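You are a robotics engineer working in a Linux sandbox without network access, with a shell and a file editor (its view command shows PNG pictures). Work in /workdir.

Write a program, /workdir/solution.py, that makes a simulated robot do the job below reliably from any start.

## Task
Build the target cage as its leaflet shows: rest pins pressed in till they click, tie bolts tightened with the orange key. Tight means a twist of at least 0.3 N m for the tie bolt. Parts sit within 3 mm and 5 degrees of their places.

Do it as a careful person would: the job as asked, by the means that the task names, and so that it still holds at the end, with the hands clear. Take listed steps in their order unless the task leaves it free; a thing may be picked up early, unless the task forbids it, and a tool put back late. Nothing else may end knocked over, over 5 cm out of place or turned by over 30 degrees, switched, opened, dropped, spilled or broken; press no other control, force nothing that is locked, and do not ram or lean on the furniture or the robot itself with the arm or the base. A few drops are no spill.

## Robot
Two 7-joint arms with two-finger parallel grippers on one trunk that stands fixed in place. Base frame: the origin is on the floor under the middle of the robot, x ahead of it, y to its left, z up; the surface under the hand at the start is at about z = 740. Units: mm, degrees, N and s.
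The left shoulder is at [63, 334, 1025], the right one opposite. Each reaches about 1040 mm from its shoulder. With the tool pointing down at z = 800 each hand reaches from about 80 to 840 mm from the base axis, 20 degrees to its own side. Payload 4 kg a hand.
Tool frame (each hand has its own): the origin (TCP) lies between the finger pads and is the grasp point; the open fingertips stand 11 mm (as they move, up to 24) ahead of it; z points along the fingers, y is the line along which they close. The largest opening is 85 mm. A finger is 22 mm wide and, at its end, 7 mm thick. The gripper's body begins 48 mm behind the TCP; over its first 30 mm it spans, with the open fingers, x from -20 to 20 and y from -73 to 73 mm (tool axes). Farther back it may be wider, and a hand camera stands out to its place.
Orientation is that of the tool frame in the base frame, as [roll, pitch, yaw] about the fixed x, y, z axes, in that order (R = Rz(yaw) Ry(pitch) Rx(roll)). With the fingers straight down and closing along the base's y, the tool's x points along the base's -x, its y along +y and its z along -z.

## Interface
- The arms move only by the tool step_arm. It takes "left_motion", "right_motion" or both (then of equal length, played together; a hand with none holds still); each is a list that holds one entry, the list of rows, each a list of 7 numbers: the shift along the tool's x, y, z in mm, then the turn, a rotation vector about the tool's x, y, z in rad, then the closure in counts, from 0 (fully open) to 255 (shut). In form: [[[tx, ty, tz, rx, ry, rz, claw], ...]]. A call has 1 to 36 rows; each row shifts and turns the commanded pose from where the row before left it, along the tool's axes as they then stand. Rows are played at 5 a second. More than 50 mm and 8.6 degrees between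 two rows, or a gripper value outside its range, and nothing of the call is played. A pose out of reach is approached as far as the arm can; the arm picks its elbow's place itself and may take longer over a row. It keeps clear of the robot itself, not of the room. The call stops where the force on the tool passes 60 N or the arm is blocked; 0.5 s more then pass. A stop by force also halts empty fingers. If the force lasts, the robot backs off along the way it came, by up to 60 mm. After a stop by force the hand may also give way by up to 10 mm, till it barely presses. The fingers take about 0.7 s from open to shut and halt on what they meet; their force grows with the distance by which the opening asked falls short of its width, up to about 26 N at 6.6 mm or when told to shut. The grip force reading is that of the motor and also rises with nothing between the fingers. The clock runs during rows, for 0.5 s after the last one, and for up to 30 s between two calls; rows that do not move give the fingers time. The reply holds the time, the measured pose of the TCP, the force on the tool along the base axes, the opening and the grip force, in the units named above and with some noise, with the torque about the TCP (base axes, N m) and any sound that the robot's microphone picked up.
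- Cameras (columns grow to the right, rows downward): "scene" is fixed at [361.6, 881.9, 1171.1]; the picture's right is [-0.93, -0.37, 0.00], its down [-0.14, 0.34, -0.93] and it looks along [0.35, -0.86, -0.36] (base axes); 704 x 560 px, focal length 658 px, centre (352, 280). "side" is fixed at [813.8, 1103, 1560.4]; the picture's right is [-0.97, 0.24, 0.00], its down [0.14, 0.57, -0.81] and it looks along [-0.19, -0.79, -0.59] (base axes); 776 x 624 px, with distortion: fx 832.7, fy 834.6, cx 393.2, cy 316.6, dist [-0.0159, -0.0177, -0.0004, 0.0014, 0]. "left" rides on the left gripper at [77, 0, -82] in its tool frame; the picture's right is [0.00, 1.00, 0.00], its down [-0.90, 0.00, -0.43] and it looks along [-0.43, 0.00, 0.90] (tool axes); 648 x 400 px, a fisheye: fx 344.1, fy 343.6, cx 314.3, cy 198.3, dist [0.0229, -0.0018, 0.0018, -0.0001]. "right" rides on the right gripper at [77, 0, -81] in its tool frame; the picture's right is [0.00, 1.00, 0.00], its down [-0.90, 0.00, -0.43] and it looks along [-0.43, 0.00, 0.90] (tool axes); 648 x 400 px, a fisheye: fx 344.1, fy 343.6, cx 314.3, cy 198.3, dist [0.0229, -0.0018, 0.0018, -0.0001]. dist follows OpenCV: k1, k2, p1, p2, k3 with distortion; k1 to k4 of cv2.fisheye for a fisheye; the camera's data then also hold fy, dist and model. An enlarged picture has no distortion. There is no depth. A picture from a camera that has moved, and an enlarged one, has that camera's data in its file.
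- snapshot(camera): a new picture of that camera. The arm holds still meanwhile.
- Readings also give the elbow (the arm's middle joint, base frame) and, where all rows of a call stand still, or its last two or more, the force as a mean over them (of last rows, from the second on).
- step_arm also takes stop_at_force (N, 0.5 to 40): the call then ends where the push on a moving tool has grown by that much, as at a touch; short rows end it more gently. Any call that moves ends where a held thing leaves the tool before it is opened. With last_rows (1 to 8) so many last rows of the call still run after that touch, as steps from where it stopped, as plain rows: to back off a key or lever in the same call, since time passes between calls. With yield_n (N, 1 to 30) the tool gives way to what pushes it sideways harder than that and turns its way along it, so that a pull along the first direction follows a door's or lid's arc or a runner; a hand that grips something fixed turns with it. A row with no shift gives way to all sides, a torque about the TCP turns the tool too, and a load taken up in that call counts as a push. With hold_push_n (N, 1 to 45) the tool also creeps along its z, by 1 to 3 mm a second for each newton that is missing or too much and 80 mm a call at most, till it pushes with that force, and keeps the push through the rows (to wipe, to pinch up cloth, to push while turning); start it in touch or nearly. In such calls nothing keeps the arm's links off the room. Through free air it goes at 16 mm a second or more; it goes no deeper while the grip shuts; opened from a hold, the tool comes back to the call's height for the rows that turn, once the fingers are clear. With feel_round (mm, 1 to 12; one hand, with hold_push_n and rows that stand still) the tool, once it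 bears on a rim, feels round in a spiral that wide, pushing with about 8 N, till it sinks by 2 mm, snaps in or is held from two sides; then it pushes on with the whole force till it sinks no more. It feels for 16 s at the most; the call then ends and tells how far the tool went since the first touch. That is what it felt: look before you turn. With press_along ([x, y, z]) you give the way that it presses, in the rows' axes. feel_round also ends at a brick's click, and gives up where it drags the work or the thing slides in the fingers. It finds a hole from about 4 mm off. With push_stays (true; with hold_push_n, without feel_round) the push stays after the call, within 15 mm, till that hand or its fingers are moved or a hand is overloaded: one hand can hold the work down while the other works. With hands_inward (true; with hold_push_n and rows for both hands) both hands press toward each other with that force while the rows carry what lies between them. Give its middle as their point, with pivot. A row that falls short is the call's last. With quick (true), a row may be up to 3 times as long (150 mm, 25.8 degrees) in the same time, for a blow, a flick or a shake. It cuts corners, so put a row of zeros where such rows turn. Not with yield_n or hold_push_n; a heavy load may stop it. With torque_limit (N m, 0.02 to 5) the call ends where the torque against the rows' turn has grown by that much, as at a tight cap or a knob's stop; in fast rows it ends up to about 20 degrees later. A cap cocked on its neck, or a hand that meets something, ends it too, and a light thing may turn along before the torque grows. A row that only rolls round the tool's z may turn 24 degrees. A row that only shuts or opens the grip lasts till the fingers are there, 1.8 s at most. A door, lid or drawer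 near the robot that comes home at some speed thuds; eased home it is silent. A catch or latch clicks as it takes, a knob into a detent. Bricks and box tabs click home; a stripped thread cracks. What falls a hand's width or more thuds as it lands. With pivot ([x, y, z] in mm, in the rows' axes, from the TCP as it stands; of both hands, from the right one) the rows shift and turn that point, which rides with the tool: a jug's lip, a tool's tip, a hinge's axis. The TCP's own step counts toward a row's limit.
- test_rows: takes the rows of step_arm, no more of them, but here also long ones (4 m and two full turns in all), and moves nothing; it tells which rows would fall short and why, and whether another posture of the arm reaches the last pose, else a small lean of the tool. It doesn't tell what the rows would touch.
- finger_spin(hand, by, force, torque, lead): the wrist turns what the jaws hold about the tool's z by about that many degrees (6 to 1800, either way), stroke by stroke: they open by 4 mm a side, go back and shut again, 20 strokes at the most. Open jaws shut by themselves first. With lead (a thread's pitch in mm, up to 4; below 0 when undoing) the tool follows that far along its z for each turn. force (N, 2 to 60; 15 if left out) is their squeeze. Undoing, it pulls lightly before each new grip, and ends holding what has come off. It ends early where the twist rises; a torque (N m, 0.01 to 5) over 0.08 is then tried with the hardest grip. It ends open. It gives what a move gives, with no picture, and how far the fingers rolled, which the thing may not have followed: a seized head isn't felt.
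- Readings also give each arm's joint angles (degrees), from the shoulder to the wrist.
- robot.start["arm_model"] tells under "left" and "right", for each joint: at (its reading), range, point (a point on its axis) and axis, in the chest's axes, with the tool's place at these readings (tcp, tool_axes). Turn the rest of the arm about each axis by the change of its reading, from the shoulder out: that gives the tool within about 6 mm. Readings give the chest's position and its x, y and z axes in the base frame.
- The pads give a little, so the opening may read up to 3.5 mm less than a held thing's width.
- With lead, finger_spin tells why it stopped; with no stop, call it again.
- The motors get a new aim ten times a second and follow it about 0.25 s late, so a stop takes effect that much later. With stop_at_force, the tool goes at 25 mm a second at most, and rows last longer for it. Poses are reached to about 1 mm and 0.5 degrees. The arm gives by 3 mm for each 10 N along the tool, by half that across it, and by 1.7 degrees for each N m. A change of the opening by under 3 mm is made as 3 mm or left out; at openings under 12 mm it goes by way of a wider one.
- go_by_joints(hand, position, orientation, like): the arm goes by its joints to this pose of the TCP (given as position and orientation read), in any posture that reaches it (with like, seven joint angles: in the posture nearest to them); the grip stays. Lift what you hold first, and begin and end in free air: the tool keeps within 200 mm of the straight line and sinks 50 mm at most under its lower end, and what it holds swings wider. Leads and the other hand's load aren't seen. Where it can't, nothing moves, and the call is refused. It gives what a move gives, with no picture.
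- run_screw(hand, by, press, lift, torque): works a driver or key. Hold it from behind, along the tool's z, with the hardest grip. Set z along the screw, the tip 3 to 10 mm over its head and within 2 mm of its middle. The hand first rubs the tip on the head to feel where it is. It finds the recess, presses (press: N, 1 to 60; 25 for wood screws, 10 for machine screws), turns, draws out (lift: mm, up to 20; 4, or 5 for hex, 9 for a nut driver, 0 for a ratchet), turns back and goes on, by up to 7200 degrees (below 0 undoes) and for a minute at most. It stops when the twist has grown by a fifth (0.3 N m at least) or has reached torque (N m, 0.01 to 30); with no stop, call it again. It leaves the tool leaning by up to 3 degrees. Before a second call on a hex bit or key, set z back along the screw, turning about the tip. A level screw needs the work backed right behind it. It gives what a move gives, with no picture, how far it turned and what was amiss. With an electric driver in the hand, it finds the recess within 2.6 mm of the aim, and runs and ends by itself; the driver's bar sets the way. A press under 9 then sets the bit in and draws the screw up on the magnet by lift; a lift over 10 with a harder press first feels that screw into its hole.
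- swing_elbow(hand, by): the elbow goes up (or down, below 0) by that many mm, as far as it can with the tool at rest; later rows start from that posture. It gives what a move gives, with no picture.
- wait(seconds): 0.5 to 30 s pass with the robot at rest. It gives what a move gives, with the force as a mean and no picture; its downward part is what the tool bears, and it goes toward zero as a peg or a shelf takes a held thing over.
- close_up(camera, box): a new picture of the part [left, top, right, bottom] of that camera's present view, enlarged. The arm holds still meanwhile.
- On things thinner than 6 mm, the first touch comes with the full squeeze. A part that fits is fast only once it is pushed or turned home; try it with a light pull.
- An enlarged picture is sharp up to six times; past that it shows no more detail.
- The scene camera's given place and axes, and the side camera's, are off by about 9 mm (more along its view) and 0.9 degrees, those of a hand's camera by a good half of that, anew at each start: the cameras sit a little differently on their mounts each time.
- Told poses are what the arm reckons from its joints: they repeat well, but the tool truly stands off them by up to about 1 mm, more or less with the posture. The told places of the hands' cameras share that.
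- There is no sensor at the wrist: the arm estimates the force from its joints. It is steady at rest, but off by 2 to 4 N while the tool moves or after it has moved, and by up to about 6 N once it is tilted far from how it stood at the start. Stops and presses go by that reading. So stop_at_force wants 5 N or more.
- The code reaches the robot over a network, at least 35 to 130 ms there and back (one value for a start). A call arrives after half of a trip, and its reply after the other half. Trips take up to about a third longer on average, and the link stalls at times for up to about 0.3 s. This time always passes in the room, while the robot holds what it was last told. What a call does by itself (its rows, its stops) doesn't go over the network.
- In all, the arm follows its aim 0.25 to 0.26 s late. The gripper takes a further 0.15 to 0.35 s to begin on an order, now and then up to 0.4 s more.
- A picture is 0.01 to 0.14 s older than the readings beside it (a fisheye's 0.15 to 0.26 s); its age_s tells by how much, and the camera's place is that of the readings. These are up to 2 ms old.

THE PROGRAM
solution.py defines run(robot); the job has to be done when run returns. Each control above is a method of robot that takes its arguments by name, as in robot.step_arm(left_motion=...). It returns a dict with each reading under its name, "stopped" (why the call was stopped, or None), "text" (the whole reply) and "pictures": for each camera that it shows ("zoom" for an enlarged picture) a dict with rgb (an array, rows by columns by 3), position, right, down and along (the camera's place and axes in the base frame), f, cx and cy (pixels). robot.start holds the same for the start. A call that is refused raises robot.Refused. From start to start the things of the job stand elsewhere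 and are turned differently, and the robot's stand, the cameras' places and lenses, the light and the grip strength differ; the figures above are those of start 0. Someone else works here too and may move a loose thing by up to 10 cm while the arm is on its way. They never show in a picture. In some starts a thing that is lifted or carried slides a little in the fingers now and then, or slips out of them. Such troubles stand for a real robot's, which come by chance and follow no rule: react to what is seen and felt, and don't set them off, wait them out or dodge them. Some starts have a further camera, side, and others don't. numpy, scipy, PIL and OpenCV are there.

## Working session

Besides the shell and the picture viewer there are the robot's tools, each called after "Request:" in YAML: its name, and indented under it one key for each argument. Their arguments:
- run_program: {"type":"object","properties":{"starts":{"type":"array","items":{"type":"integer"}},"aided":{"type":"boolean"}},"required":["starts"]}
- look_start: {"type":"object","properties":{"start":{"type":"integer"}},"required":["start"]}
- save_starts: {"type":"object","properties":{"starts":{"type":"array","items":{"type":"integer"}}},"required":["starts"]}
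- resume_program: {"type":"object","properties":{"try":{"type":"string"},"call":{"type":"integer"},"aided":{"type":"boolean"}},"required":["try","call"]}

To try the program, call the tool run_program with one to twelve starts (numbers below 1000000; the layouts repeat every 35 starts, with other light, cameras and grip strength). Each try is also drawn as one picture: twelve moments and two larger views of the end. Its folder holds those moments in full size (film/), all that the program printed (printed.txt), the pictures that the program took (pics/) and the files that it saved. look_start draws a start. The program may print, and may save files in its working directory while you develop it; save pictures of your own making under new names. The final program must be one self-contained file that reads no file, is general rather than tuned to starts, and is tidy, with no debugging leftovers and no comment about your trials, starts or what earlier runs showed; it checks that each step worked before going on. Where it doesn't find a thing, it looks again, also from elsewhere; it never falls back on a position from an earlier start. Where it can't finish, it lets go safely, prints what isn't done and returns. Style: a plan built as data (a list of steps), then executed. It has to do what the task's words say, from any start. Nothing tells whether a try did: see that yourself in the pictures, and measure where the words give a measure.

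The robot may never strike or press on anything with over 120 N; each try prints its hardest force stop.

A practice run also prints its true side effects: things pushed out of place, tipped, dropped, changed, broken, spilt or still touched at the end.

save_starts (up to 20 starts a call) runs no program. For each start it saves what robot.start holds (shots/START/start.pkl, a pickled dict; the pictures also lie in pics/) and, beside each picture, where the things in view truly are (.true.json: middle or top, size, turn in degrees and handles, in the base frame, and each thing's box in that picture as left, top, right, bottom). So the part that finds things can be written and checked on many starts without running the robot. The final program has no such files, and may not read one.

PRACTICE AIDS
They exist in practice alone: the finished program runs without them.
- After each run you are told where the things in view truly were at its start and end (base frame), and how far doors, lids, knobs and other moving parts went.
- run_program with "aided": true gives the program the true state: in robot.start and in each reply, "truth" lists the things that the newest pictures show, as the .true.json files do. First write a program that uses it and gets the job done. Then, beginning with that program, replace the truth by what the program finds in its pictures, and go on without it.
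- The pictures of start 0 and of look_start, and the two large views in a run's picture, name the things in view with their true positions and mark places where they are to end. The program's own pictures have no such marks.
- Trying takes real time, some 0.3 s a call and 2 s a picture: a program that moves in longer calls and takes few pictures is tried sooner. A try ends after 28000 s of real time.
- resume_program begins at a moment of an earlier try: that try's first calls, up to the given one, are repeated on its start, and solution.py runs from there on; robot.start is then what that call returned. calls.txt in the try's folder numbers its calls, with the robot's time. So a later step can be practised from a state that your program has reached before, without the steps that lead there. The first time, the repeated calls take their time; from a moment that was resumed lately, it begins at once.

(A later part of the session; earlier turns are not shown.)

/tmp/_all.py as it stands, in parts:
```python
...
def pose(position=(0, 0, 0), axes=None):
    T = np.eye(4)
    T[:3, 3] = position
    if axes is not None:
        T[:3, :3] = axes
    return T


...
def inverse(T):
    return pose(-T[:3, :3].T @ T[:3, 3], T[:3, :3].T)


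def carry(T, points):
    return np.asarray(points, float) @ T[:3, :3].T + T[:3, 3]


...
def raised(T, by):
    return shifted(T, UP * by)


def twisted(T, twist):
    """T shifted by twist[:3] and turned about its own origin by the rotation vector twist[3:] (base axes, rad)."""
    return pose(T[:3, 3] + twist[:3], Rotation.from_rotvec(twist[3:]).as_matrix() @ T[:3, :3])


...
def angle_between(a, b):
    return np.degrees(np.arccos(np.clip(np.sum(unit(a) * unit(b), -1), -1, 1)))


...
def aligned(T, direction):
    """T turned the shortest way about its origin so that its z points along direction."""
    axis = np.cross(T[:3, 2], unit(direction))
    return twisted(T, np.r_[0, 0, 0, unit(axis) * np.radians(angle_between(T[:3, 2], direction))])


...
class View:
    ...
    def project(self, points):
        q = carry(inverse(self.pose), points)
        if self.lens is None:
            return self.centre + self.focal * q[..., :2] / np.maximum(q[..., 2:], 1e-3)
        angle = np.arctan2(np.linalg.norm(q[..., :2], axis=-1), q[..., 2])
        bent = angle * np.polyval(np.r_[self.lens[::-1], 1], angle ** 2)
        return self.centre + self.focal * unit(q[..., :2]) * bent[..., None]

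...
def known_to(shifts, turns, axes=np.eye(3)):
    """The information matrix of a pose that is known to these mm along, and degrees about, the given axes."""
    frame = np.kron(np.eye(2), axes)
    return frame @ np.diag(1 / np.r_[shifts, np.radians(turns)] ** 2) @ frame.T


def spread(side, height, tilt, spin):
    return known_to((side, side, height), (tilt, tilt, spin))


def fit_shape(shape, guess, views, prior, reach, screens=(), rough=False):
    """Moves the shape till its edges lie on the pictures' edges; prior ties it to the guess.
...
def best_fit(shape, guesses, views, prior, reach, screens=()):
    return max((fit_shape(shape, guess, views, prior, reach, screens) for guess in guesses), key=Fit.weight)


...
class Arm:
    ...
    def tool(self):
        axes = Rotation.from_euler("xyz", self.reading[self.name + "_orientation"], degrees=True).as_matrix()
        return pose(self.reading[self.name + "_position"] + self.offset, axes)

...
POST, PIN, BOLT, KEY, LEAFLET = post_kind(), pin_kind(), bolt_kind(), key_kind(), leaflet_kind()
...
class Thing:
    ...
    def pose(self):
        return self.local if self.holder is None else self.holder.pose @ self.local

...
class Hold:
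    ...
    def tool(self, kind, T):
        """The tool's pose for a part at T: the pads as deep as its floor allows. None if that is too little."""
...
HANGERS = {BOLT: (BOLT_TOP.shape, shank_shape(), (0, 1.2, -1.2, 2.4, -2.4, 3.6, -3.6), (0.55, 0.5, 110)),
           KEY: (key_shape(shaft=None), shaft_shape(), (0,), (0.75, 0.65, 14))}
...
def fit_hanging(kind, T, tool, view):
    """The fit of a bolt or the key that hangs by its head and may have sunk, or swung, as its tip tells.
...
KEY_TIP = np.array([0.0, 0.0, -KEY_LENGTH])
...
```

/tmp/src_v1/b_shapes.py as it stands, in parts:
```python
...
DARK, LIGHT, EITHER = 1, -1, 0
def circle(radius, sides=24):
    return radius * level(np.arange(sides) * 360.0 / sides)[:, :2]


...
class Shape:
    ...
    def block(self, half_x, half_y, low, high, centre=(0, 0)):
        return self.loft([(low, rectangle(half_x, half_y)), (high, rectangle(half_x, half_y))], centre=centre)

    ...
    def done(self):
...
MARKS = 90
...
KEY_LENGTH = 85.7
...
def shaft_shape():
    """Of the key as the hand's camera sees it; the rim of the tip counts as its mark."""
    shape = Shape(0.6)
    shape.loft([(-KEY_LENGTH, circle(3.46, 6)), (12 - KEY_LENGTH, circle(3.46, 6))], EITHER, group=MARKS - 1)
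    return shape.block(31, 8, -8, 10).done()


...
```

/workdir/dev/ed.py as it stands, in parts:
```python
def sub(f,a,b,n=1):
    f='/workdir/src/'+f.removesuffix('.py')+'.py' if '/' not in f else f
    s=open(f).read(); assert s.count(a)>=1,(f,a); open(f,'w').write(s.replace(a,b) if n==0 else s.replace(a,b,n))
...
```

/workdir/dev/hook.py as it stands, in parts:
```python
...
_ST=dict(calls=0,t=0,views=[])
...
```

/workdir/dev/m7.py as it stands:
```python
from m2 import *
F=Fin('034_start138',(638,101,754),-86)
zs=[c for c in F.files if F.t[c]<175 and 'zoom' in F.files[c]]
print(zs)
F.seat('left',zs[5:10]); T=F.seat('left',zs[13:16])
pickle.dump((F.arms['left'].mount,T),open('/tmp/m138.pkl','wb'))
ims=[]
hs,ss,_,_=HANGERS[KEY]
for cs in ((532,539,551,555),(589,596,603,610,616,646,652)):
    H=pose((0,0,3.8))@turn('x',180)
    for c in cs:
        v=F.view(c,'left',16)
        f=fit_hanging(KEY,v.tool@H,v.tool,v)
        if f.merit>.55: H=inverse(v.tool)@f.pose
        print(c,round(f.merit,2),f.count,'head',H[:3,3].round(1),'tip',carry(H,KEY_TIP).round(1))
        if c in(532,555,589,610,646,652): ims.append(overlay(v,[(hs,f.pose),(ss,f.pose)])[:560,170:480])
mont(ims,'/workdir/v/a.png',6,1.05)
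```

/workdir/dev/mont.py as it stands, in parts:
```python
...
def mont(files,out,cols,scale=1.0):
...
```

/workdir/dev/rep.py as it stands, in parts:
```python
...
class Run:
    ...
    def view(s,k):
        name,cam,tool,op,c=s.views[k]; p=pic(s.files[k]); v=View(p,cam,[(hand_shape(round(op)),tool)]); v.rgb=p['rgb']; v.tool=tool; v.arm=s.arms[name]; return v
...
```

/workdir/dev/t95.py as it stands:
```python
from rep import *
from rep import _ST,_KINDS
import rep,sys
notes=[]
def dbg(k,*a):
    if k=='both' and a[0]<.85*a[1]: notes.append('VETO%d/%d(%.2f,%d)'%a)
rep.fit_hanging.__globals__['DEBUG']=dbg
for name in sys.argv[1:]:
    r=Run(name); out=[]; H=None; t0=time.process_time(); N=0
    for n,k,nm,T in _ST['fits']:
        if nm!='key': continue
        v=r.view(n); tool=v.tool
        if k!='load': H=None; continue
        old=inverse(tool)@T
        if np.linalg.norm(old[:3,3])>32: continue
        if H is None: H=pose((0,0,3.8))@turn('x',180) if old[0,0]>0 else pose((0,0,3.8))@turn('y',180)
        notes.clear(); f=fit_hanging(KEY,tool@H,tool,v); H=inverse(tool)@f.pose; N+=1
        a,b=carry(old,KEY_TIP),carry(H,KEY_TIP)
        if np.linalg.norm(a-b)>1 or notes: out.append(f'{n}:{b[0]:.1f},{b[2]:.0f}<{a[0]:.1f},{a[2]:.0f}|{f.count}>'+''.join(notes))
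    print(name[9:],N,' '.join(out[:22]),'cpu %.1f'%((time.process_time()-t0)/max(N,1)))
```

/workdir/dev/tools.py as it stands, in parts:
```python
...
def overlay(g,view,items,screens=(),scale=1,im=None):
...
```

View /workdir/v/a.png

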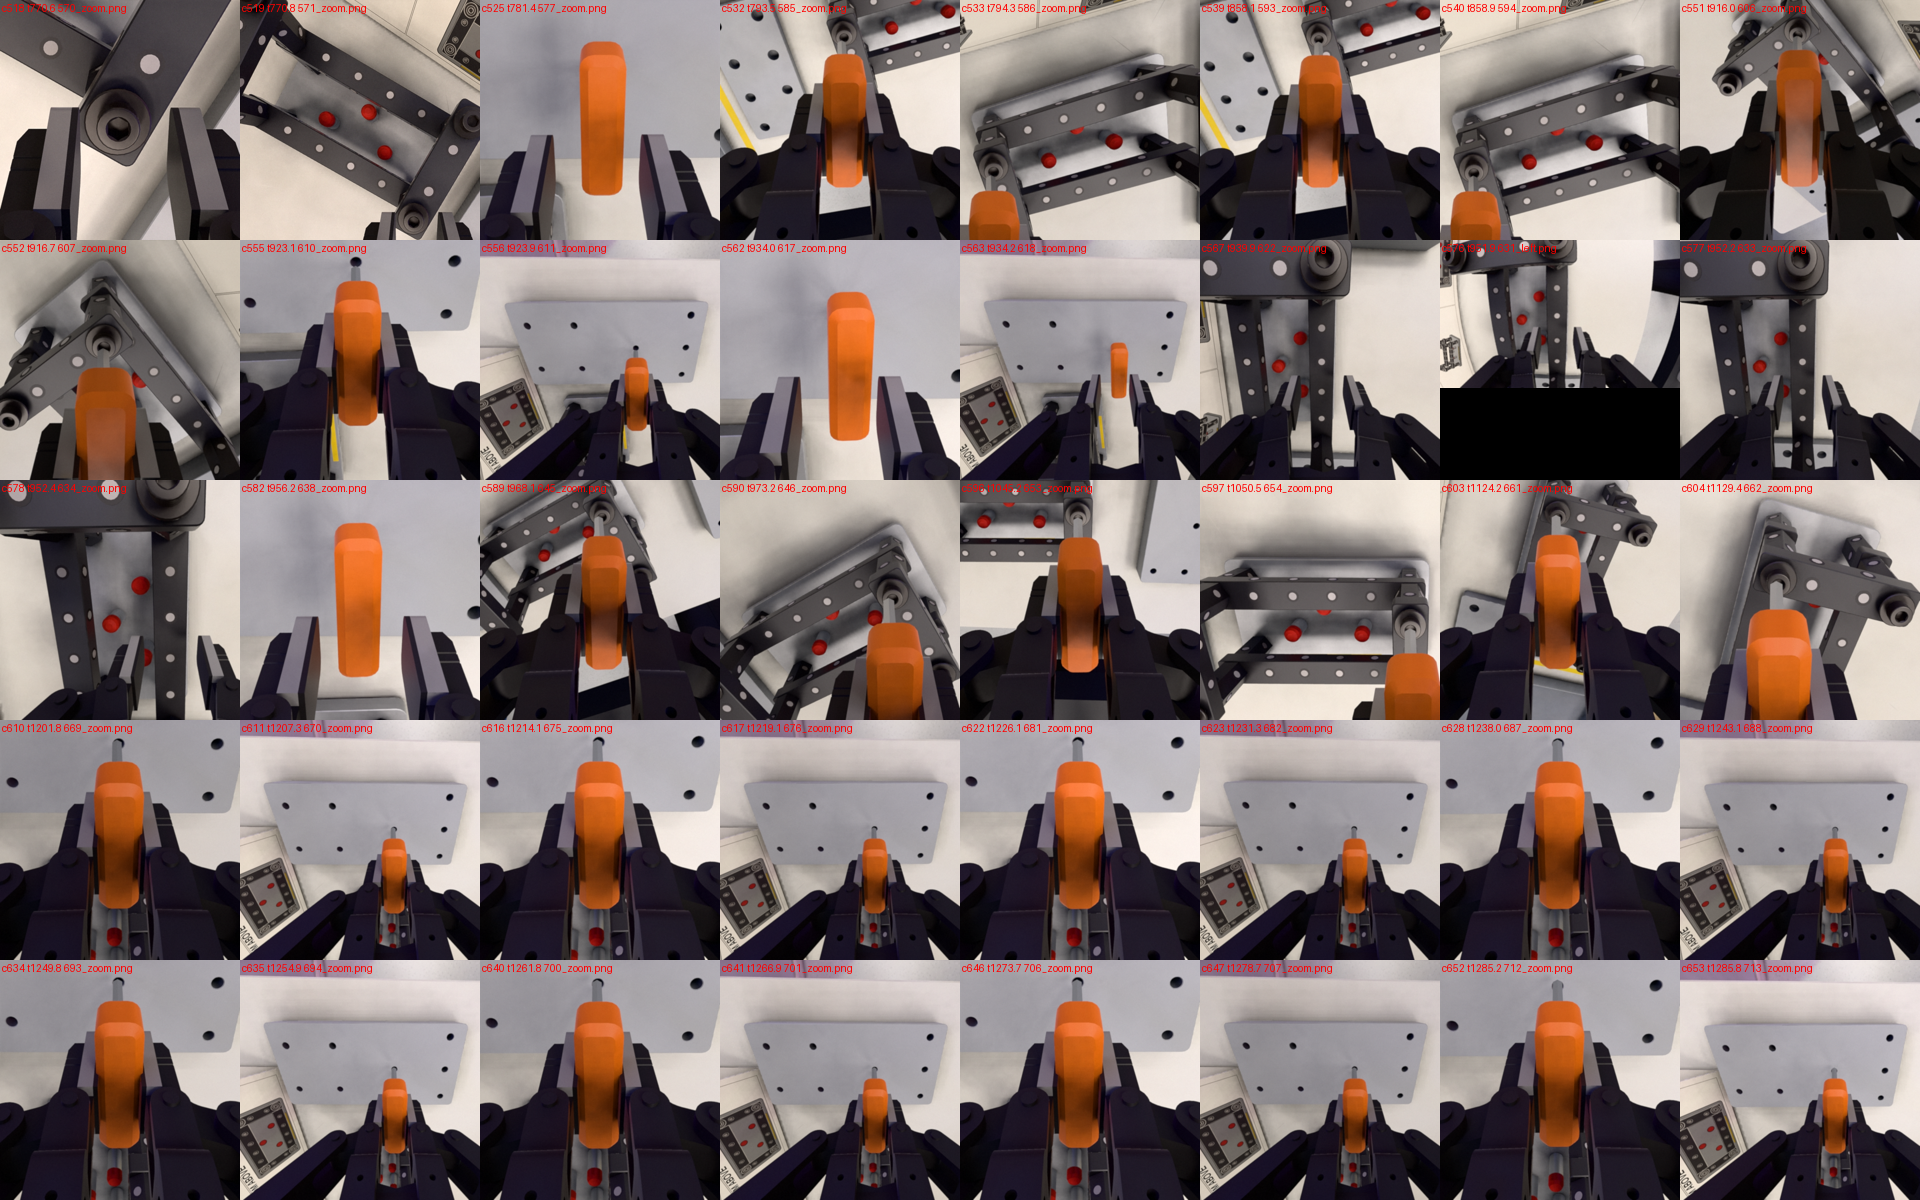

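```bash
cd /workdir/dev; sed -i 's/F.t\[c\]<175/F.t[c]<260/' m7.py; python3 m7.py | grep -v both && python3 -c "
from PIL import Image; print(Image.open('/workdir/v/a.png').size)"
```

```text
[7, 10, 13, 16, 19, 24, 27, 30, 33, 36, 80, 83, 86, 93, 96, 99, 103, 110, 111, 121, 122, 126, 133, 134]
24 1.0 342 [638.5  97.8 751.1]
27 1.0 342 [641.4  98.5 751.1]
30 1.0 342 [643.5 100.8 752. ]
33 1.0 342 [641.9 101.6 750.7]
36 0.98 337 [640.7 104.  751. ]
seat [-0.2  2.5 -2.3] [639.2 101.1 753.2] [0.3 0.2 0.7 0.5 0.4]
93 0.99 333 [638.5 101.5 753.4]
96 0.97 321 [639.  101.6 753.5]
99 0.98 328 [638.8 101.2 754. ]
seat [-0.2  0.1 -0.2] [638.8 101.4 753.8] [0.6 0.8 0.8]
[   3|   4|t0|c0|v-1] tip 0.97 91 0.96 0.94 54
532 0.98 88 head [0.4 1.2 3.6] tip [ 0.8  0.1 89.3]
[   3|   4|t0|c0|v-1] tip 0.97 90 0.86 1.0 48
539 0.98 90 head [0.5 1.2 3.6] tip [ 0.9  0.7 89.3]
[   4|   5|t0|c0|v-1] tip 0.95 88 0.66 0.83 38
551 0.95 88 head [0.4 1.2 3.7] tip [ 0.9  0.7 89.3]
[   4|   5|t0|c0|v-1] tip 0.94 87 0.97 0.89 56
555 0.96 87 head [0.3 1.  3.9] tip [ 0.8  0.7 89.6]
[   5|   6|t0|c0|v-1] tip 0.71 65 0.37 0.36 28
589 0.71 65 head [-0.3  1.   3.5] tip [-0.3  1.  89.2]
[   6|   6|t0|c0|v-1] tip 0.71 65 0.74 0.67 56
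596 0.71 65 head [-0.2  1.2  3.3] tip [-0.2  1.2 89. ]
[   6|   7|t0|c0|v-1] tip 0.71 66 0.8 0.58 61
603 0.71 66 head [0.2 1.2 3. ] tip [ 0.2  1.2 88.7]
[   6|   7|t0|c0|v-1] tip 0.94 87 0.8 0.64 61
610 0.94 87 head [0.2 1.2 2.8] tip [ 0.2  1.2 88.5]
[   7|   8|t0|c0|v-1] tip 0.94 87 0.82 0.64 62
616 0.94 87 head [0.2 1.2 2.8] tip [ 0.2  1.2 88.5]
[   7|   8|t0|c0|v-1] tip 0.94 87 0.76 0.67 58
646 0.93 86 head [1.2 1.1 1.4] tip [ 5.4  0.9 86.9]
[   8|   9|t0|c0|v-1] tip 0.93 86 0.62 0.69 47
652 0.93 86 head [1.2 1.2 1.3] tip [ 5.4  0.9 86.9]
(1953, 588)
```

View /workdir/v/a.png

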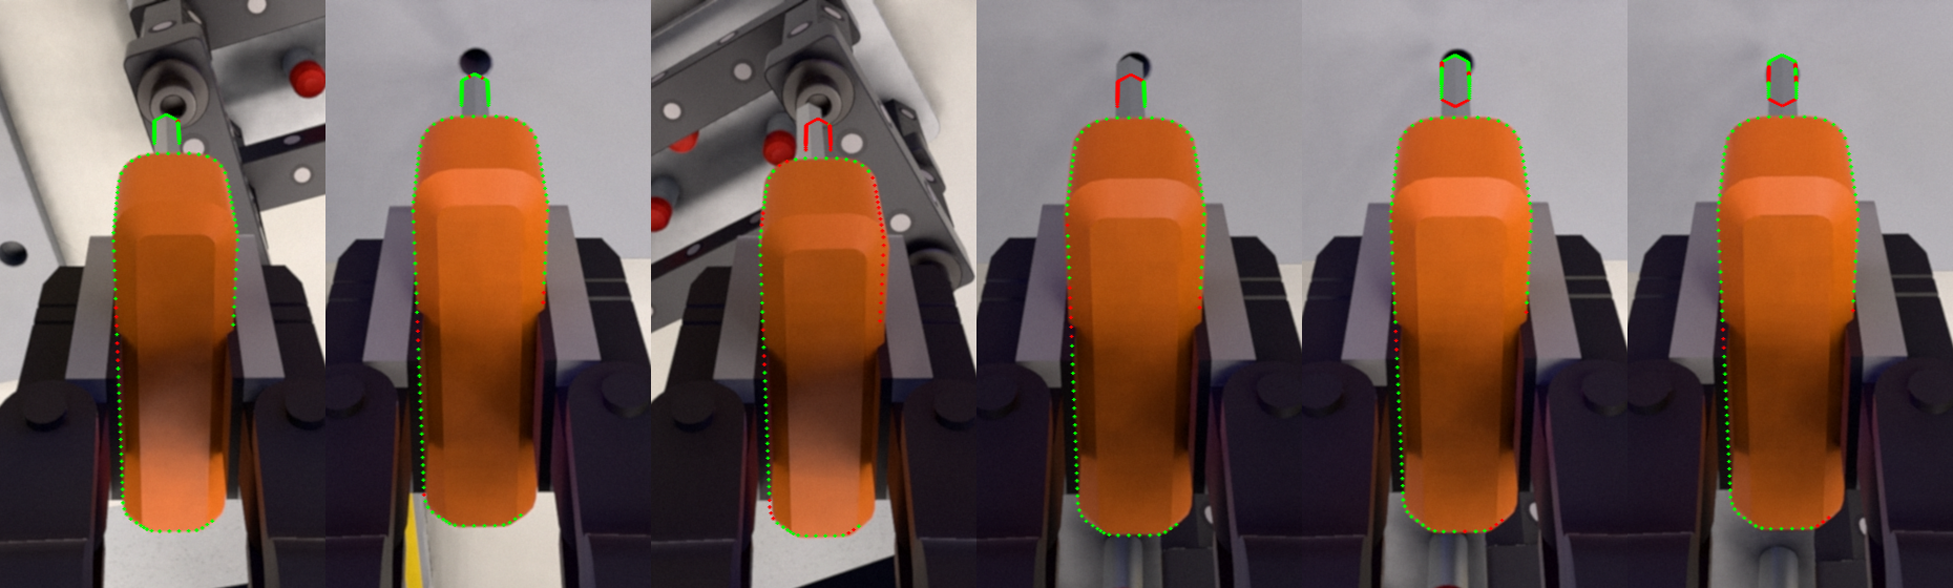

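```bash
cd /workdir/dev; cat > p.py <<'EOF'
from ed import *
f='b_shapes.py'
sub(f,"(12 - KEY_LENGTH, circle(3.46, 6))], EITHER, group=MARKS - 1)","(0, circle(3.46, 6))], EITHER, group=MARKS - 1)")
sub(f,"return shape.block(31, 8, -8, 10).done()","return shape.block(31, 8, -8, 10).done()")
EOF
python3 p.py; python3 m7.py | tail -n +12; ls -d ../runs/027* ../runs/032* | xargs -n1 basename | xargs -P2 -n12 python3 t95.py
```

```text
[   3|   4|t0|c0|v-1] tip 0.97 91 0.97 0.92 60
[   3|   4|t0|c0|v-1] both 88 91 0.97 60
532 0.98 88 head [0.4 1.2 3.6] tip [ 0.8  0.1 89.3]
[   4|   5|t0|c0|v-1] tip 0.97 90 0.87 1.0 54
[   4|   5|t0|c0|v-1] both 90 90 0.87 54
539 0.98 90 head [0.5 1.2 3.6] tip [ 0.9  0.7 89.3]
[   5|   6|t0|c0|v-1] tip 0.95 88 0.64 1.0 41
551 0.95 88 head [0.4 1.2 3.7] tip [ 0.9  0.7 89.3]
[   5|   6|t0|c0|v-1] tip 0.94 87 0.97 0.83 60
[   5|   6|t0|c0|v-1] both 87 87 0.97 60
555 0.96 87 head [0.3 1.  3.9] tip [ 0.7  0.7 89.6]
[   6|   7|t0|c0|v-1] tip 0.71 65 0.27 1.0 28
589 0.71 65 head [-0.3  1.   3.5] tip [-0.3  1.  89.2]
[   7|   8|t0|c0|v-1] tip 0.71 65 0.91 1.0 82
[   7|   8|t0|c0|v-1] both 74 65 0.91 80
596 0.94 80 head [0.6 1.2 2.3] tip [ 4.7  0.7 87.9]
[   7|   8|t0|c0|v-1] tip 0.75 69 0.86 1.0 74
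[   7|   8|t0|c0|v-1] both 85 69 0.87 73
603 0.95 85 head [1.5 1.2 1.2] tip [ 5.3  0.8 86.8]
[   8|   9|t0|c0|v-1] tip 0.98 90 0.98 0.92 84
[   8|   9|t0|c0|v-1] both 90 90 0.98 84
610 0.98 90 head [1.3 1.2 1. ] tip [ 5.5  0.9 86.6]
[   9|  10|t0|c0|v-1] tip 0.98 90 0.98 0.92 86
[   9|  10|t0|c0|v-1] both 90 90 0.98 86
616 0.98 90 head [1.3 1.2 1. ] tip [ 5.5  0.9 86.6]
[  10|  11|t0|c0|v-1] tip 0.98 90 0.94 1.0 81
[  10|  11|t0|c0|v-1] both 90 90 0.94 81
646 0.99 90 head [1.3 1.2 1. ] tip [ 5.5  0.9 86.6]
[  10|  11|t0|c0|v-1] tip 0.98 90 0.79 1.0 68
[  10|  11|t0|c0|v-1] both 90 90 0.8 69
652 0.99 90 head [1.2 1.2 1.1] tip [ 5.2  0.8 86.8]
104 14 125:-0.7,90<-1.4,91|76>VETO56/76(0.70,73) 127:-0.2,90<-2.1,90|73>VETO58/73(0.85,71) 129:-0.2,90<-1.8,90|61> 131:-0.1,90<-2.1,90|77> 133:-0.0,90<-2.1,90|77> cpu 0.7
70 13 129:0.1,89<-0.4,90|85> 131:0.1,89<-0.4,90|78> cpu 0.8
71 13  cpu 0.6
72 13 141:1.3,90<0.6,92|76> 157:0.4,91<0.4,91|74>VETO59/74(0.83,81) cpu 0.7
73 14 153:4.8,92<-0.6,91|67> cpu 0.8
76 17 184:-0.3,97<-1.5,98|87> 186:-0.9,98<-0.2,98|88>VETO67/88(0.61,53) 198:-1.5,98<-2.5,99|80> cpu 0.7
85 19 177:0.9,90<0.1,91|77> cpu 0.7
87 15 144:-0.2,96<0.1,97|78> cpu 0.7
88 14 156:-0.2,98<-1.0,100|83> cpu 0.7
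90 13 142:1.2,89<0.8,90|78> 154:1.2,91<0.6,93|78> cpu 0.7
95 17  cpu 0.7
98 13 167:1.0,89<0.3,89|86>VETO61/86(0.73,64) cpu 0.7
109 14 131:0.8,89<0.1,89|75> cpu 0.7
110 47 166:0.7,97<6.1,98|78> 168:0.5,98<6.1,98|78> 170:0.5,98<6.1,98|78> 172:0.5,98<6.1,98|78> 174:0.5,98<6.2,98|78> 176:0.5,98<6.2,98|78> 178:0.5,98<6.2,98|78> 180:0.5,98<6.2,98|78> 182:0.5,98<6.2,98|78> 184:0.5,98<6.2,98|78> 186:1.5,99<2.4,99|78> 193:1.2,101<1.7,100|58> 195:0.3,101<3.7,100|74>VETO57/74(0.86,30) 197:0.2,101<3.7,100|77> 199:0.2,101<4.0,99|78> 201:0.3,100<3.7,99|77> 203:0.4,100<3.9,99|78> 205:0.5,100<4.2,99|76> 207:0.4,100<4.6,98|78> 209:0.5,100<4.6,98|78> 211:0.4,100<4.7,98|78> 213:0.4,100<4.6,98|78> cpu 0.5
112 16 131:4.1,91<0.4,90|73> 140:1.0,90<0.7,91|69> cpu 0.7
113 14 196:0.6,98<0.2,100|78> 204:0.7,99<0.3,99|72>VETO52/72(0.61,59) cpu 0.7
114 14 145:0.3,94<0.7,94|78>VETO59/78(0.64,70) 155:1.6,97<0.5,97|69> cpu 0.7
115 13  cpu 0.7
116 13 159:0.4,96<-0.2,98|82> cpu 0.7
117 13  cpu 0.7
118 13  cpu 0.7
119 14 156:1.1,91<1.5,90|83> cpu 0.7
121 13  cpu 0.7
124 19 137:-1.1,92<1.7,91|76> 139:-0.9,92<1.5,91|75> 145:-3.2,98<-3.9,99|80> 147:-3.3,98<-4.2,99|76> 149:-3.6,99<-4.4,99|80> 156:0.6,91<0.8,91|91> 158:-0.1,94<0.8,95|79> 160:-0.3,94<0.9,94|76> cpu 0.8
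```

View /workdir/v/a.png

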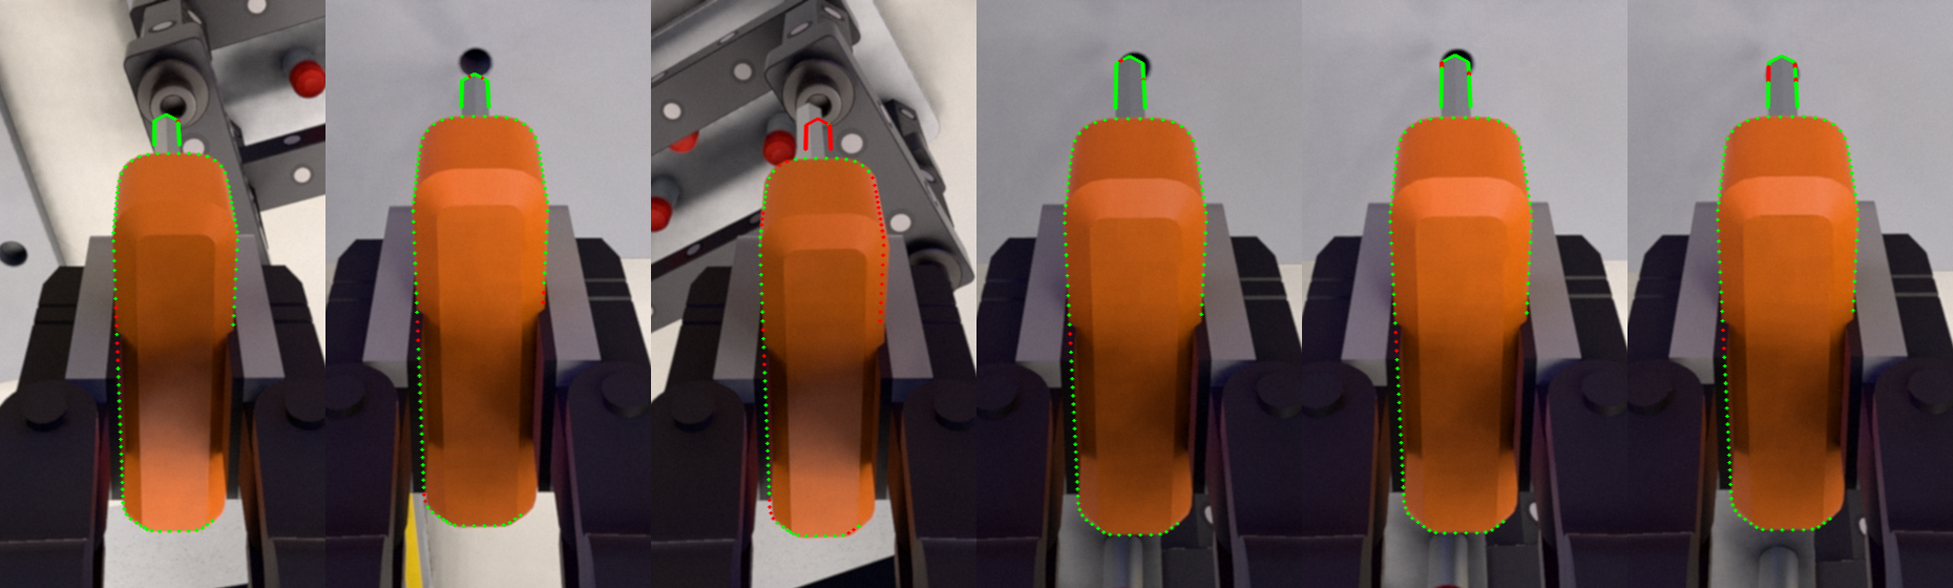

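```bash
cd /workdir/dev; cat > m8.py <<'EOF'
from rep import *
from rep import _ST
import rep
ims=[]
hs,ss,_,_=HANGERS[KEY]
rep.fit_hanging.__globals__['DEBUG']=None
for name,k in (('027_start73',153),('032_start112',131),('027_start104',127),('027_start72',157),('027_start98',167),('032_start114',145),('027_start76',186),('032_start124',137)):
    r=Run(name); v=r.view(k); tool=v.tool
    T=[T for n,kk,nm,T in _ST['fits'] if kk=='load' and n==k][0]
    T=aligned(T,-tool[:3,2])
    head=best_fit(hs,[raised(T,-s) for s in (-2,0,2)],[v],spread(2,1,.1,.1),2.0); res=[]
    for sw in np.arange(-12,12.1,.8):
        S=twisted(head.pose,np.r_[0,0,0,np.radians(sw*tool[:3,1])])
        f=fit_shape(ss,S,[v],known_to((.05,)*3,(1,.5,.3),tool[:3,:3]),2.0); res.append((f,sw))
    res.sort(key=lambda x:-((x[0].support+x[0].mark_support)*(x[0].count>14)-angle_between(x[0].pose[:3,2],T[:3,2])/40))
    print(name,k,head.count); seen=[]
    for f,sw in res[:6]:
        tip=carry(inverse(tool)@f.pose,KEY_TIP)
        if any(abs(tip[0]-s)<.7 for s in seen): continue
        seen.append(tip[0]); both=f
        h2=best_fit(hs,[f.pose],[v],spread(2,1,.1,.1),1.5)
        print('   ',round(sw,1),round(f.support,2),round(f.mark_support,2),f.count,f.shown,tip.round(1),'head',h2.count)
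    p=v.project(carry(T,KEY_TIP)).astype(int); x,y=max(p[0]-60,0),max(p[1]-70,0)
    a=np.ascontiguousarray(v.rgb[...,::-1])[y:y+140,x:x+120]; b=overlay(v,[(ss,res[0][0].pose)])[y:y+140,x:x+120]
    ims+= [a,b]
mont(ims,'/workdir/v/a.png',8,2)
EOF
python3 m8.py
```

```text
027_start73 153 75
    0.0 0.83 0.92 70 84 [-0.2  0.9 90.8] head 74
    1.6 0.7 0.5 69 98 [ 2.   1.  90.8] head 64
    5.6 0.47 0.83 58 124 [ 8.1  0.8 90.4] head 59
    3.2 0.72 0.42 79 110 [ 4.5  0.8 90.7] head 61
    10.4 0.34 0.92 51 152 [15.2  0.8 89.4] head 37
    2.4 0.65 0.28 65 100 [ 3.2  1.1 90.8] head 63
032_start112 131 70
    2.4 0.84 0.75 72 86 [ 3.9  0.2 91.7] head 63
    4.0 0.59 1.0 59 100 [ 6.4  0.1 91.6] head 62
    1.6 0.85 0.67 70 82 [ 2.9  0.4 91.7] head 64
    8.8 0.52 0.92 68 132 [13.5  0.  90.8] head 61
    0.8 0.86 0.33 64 74 [ 1.5  0.3 91.8] head 64
    0.0 0.82 0.17 54 66 [ 0.3  0.3 91.8] head 74
027_start104 127 72
    1.6 0.87 0.75 75 86 [ 2.2  0.6 89.8] head 57
    0.0 0.85 0.67 61 72 [-0.3  0.4 89.9] head 72
    -0.8 0.86 0.5 55 64 [-1.5  0.4 89.9] head 71
    8.8 0.51 0.92 69 136 [12.9  0.3 88.9] head 36
    -1.6 0.83 0.17 48 58 [-2.5  0.4 89.8] head 71
    3.2 0.69 0.33 69 100 [ 4.6  0.4 89.7] head 57
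027_start72 157 76
    0.0 0.91 0.83 69 76 [ 0.8  0.  91.2] head 76
    0.8 0.88 0.75 74 84 [ 2.   0.  91.2] head 77
    2.4 0.83 0.83 80 96 [ 4.4 -0.  91.2] head 61
    3.2 0.73 0.75 74 102 [ 5.4 -0.1 91.1] head 60
    7.2 0.53 0.75 69 130 [11.4 -0.2 90.6] head 52
    4.8 0.61 0.58 69 114 [ 8.  -0.1 90.9] head 60
027_start98 167 88
    4.0 0.76 1.0 70 92 [ 6.9  0.6 89. ] head 58
    1.6 0.74 0.83 53 72 [ 3.5  0.6 89.2] head 64
    2.4 0.76 0.67 59 78 [ 4.5  0.6 89.1] head 67
    -0.8 0.7 0.58 32 46 [-0.1  0.8 89.2] head 83
    8.8 0.4 0.92 51 126 [14.   0.5 88.2] head 30
    0.0 0.67 0.33 35 52 [ 1.   0.7 89.2] head 90
032_start114 145 78
    4.8 0.64 0.92 72 112 [ 7.3  0.5 93.9] head 60
    1.6 0.77 0.42 68 88 [ 2.5  0.7 94.1] head 65
    0.0 0.8 0.25 59 74 [ 0.1  0.7 94.2] head 78
    3.2 0.74 0.33 74 100 [ 4.9  0.5 94. ] head 60
    5.6 0.6 0.5 71 118 [ 8.5  0.4 93.8] head 60
    0.8 0.79 0.17 65 82 [ 1.3  0.7 94.2] head 77
027_start76 186 88
    0.0 0.8 0.89 51 64 [-0.2 -0.4 97.8] head 88
    3.2 0.74 0.78 68 92 [ 4.4 -0.  97.7] head 53
    0.8 0.65 0.5 46 71 [ 0.9 -0.1 97.8] head 85
    2.4 0.56 0.5 48 86 [ 3.3 -0.3 97.8] head 61
    -0.8 0.58 0.33 32 55 [-1.5 -0.5 97.8] head 89
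    4.8 0.35 0.5 37 105 [ 6.9 -0.3 97.5] head 47
032_start124 137 80
    0.8 0.69 0.78 68 98 [ 2.2 -0.9 91.8] head 79
    2.4 0.71 0.78 77 109 [ 4.4 -1.  91.8] head 62
    1.6 0.74 0.61 77 104 [ 3.4 -0.8 91.8] head 63
    0.0 0.67 0.56 61 91 [ 1.  -0.8 91.8] head 77
    -2.4 0.69 0.44 48 70 [-2.6 -0.4 91.8] head 73
    4.0 0.45 0.61 54 121 [ 7.  -0.8 91.6] head 67
```

View /workdir/v/a.png

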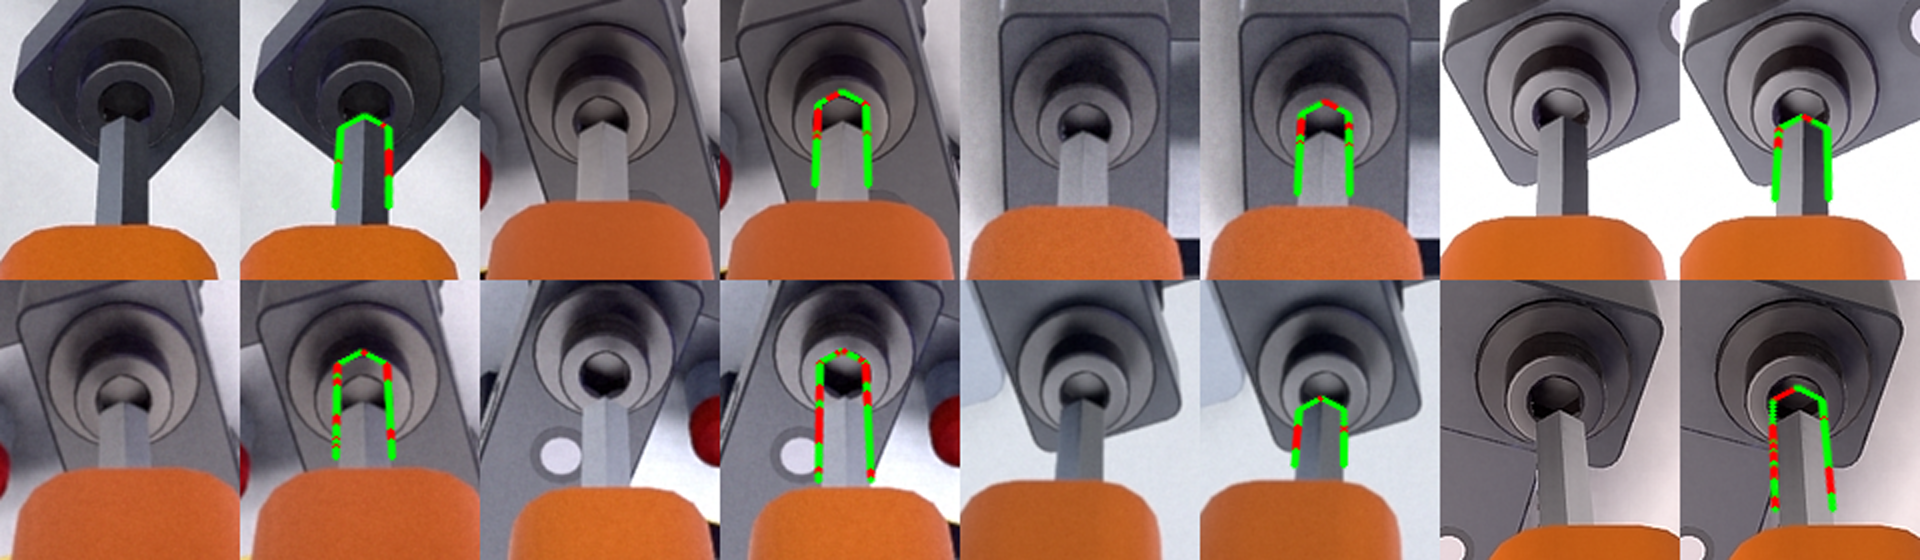

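```bash
cd /workdir; ls; ls src dev; diff -r /tmp/src_v1 src; wc -l solution.py
```

```text
dev
pics
runs
shots
solution.py
src
start0
v
dev:
C7.pkl
b.sh
ba0.py
base_old.py
bl.sh
bv.sh
e1.py
e10.py
e11.py
e2.py
e3.py
e4.py
e5.py
e6.py
e7.py
e8.py
e9.py
ed.py
final.py
final_v1.py
grip.py
hook.py
lay.py
lg.sh
lib0.py
lib1.py
m1.py
m2.py
m3.py
m4.py
m5.py
m6.py
m7.py
m8.py
meas.py
meas2.py
meas3.py
meas4.py
meas5.py
meas6.py
mk.sh
mock.py
mock0.py
mont.py
p.py
phys.py
pm.py
rep.py
scr.sh
src_ctx7
src_ctx8
src_ctx9
src_old
t1.py
t10.py
t11.py
t12.py
t13.py
t14.py
t15.py
t16.py
t17.py
t18.py
t19.py
t2.py
t20.py
t21.py
t22.py
t23.py
t24.py
t25.py
t26.py
t27.py
t28.py
t29.py
t3.py
t30.py
t31.py
t32.py
t33.py
t34.py
t35.py
t36.py
t37.py
t38.py
t4.py
t40.py
t41.py
t42.py
t43.py
t44.py
t45.py
t46.py
t5.py
t50.py
t51.py
t52.py
t53.py
t54.py
t55.py
t56.py
t57.py
t58.py
t59.py
t6.py
t60.py
t61.py
t62.py
t63.py
t64.py
t65.py
t66.py
t67.py
t68.py
t7.py
t70.py
t71.py
t72.py
t8.py
t80.py
t81.py
t82.py
t83.py
t84.py
t85.py
t86.py
t87.py
t88.py
t89.py
t9.py
t90.py
t91.py
t92.py
t93.py
t94.py
t95.py
t96.py
tools.py
tr.sh
unused.py
variant.py
wrap.py

src:
a_geometry.py
b_shapes.py
c_vision.py
d_arms.py
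e_bench.py
f_routes.py
g_search.py
h_moves.py
i_looking.py
j_handling.py
k_choosing.py
l_sliding.py
m_rescue.py
n_fitting.py
o_plan.py
z_debug.py
diff -r /tmp/src_v1/b_shapes.py src/b_shapes.py
231c231
<     shape.loft([(-KEY_LENGTH, circle(3.46, 6)), (12 - KEY_LENGTH, circle(3.46, 6))], EITHER, group=MARKS - 1)
---
>     shape.loft([(-KEY_LENGTH, circle(3.46, 6)), (0, circle(3.46, 6))], EITHER, group=MARKS - 1)
diff -r /tmp/src_v1/j_handling.py src/j_handling.py
9c9,11
< HEADS_AND_STEMS = {BOLT: (BOLT_TOP.shape, shank_shape()), KEY: (key_shape(shaft=None), shaft_shape())}
---
> # The shapes of head and stem, the stem's leans toward a pad, and the supports and count that it takes to believe it.
> HANGERS = {BOLT: (BOLT_TOP.shape, shank_shape(), (0, 1.2, -1.2, 2.4, -2.4, 3.6, -3.6), (0.55, 0.5, 110)),
>            KEY: (key_shape(shaft=None), shaft_shape(), (0,), (0.75, 0.65, 14))}
71c73,74
<     head_shape, stem_shape = HEADS_AND_STEMS[kind]
---
>     head_shape, stem_shape, leans, (least_support, least_mark_support, least_count) = HANGERS[kind]
>     along_pads = np.cross(tool[:3, 1], T[:3, 2])
73c76
<     def fit_head(T, reach, sinks=(0,)):
---
>     def fit_head(T, reach, shifts=np.zeros((1, 3))):
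75c78
<         return best_fit(head_shape, [raised(T, -sunk) for sunk in sinks], [view], prior, reach)
---
>         return best_fit(head_shape, [shifted(T, shift) for shift in shifts], [view], prior, reach)
77,78c80,81
<     def fit_stem(T, swing):
<         T = twisted(T, np.r_[0, 0, 0, np.radians(swing) * tool[:3, 1]])
---
>     def fit_stem(T, swing=0.0, sideways=0.0):
>         T = twisted(T, np.r_[0, 0, 0, np.radians(swing * tool[:3, 1] + sideways * along_pads)])
82c85,86
<         return (fit.support + fit.mark_support) * (fit.count > 14) - angle_between(fit.pose[:3, 2], T[:3, 2]) / 40
---
>         swing = angle_between(fit.pose[:3, 2], T[:3, 2])
>         return (fit.support + fit.mark_support) * (fit.count > least_count) - swing / 40
85c89,90
<         head, straight = (fit_head(guess, 2.0, range(0, 13, 2)) for guess in (T, aligned(T, -tool[:3, 2])))
---
>         sinks = np.outer(range(0, 13, 2), -UP)
>         head, straight = (fit_head(guess, 2.0, sinks) for guess in (T, aligned(T, -tool[:3, 2])))
88,89c93,98
<         head = fit_head(T, 2.0)
<     both, stem = head, max((fit_stem(head.pose, swing) for swing in np.arange(-12, 12.1, 0.8)), key=stem_merit)
---
>         head = fit_head(T, 2.0, np.outer((0, -1, 1, -2, 2, -3, 3), along_pads))
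>     both, stem = head, Fit(T)
>     for sideways in leans:
>         if stem_merit(stem) < 1.7:
>             stem = max(stem, *(fit_stem(head.pose, swing, sideways) for swing in np.arange(-12, 12.1, 0.8)),
>                        key=stem_merit)
91c100
<     if stem.support > 0.75 and stem.mark_support > 0.65 and stem.count > 14:
---
>     if stem.support > least_support and stem.mark_support > least_mark_support and stem.count > least_count:
94c103
<             stem = fit_stem(both.pose, 0)
---
>             stem = fit_stem(both.pose)
97c106,107
<             return Fit(stem.pose, max(both.support, stem.support), both.mark_support, both.count)
---
>             return Fit(stem.pose, max(both.support, stem.support), max(both.mark_support, stem.mark_support),
>                        max(both.count, stem.count))
3054 solution.py
```

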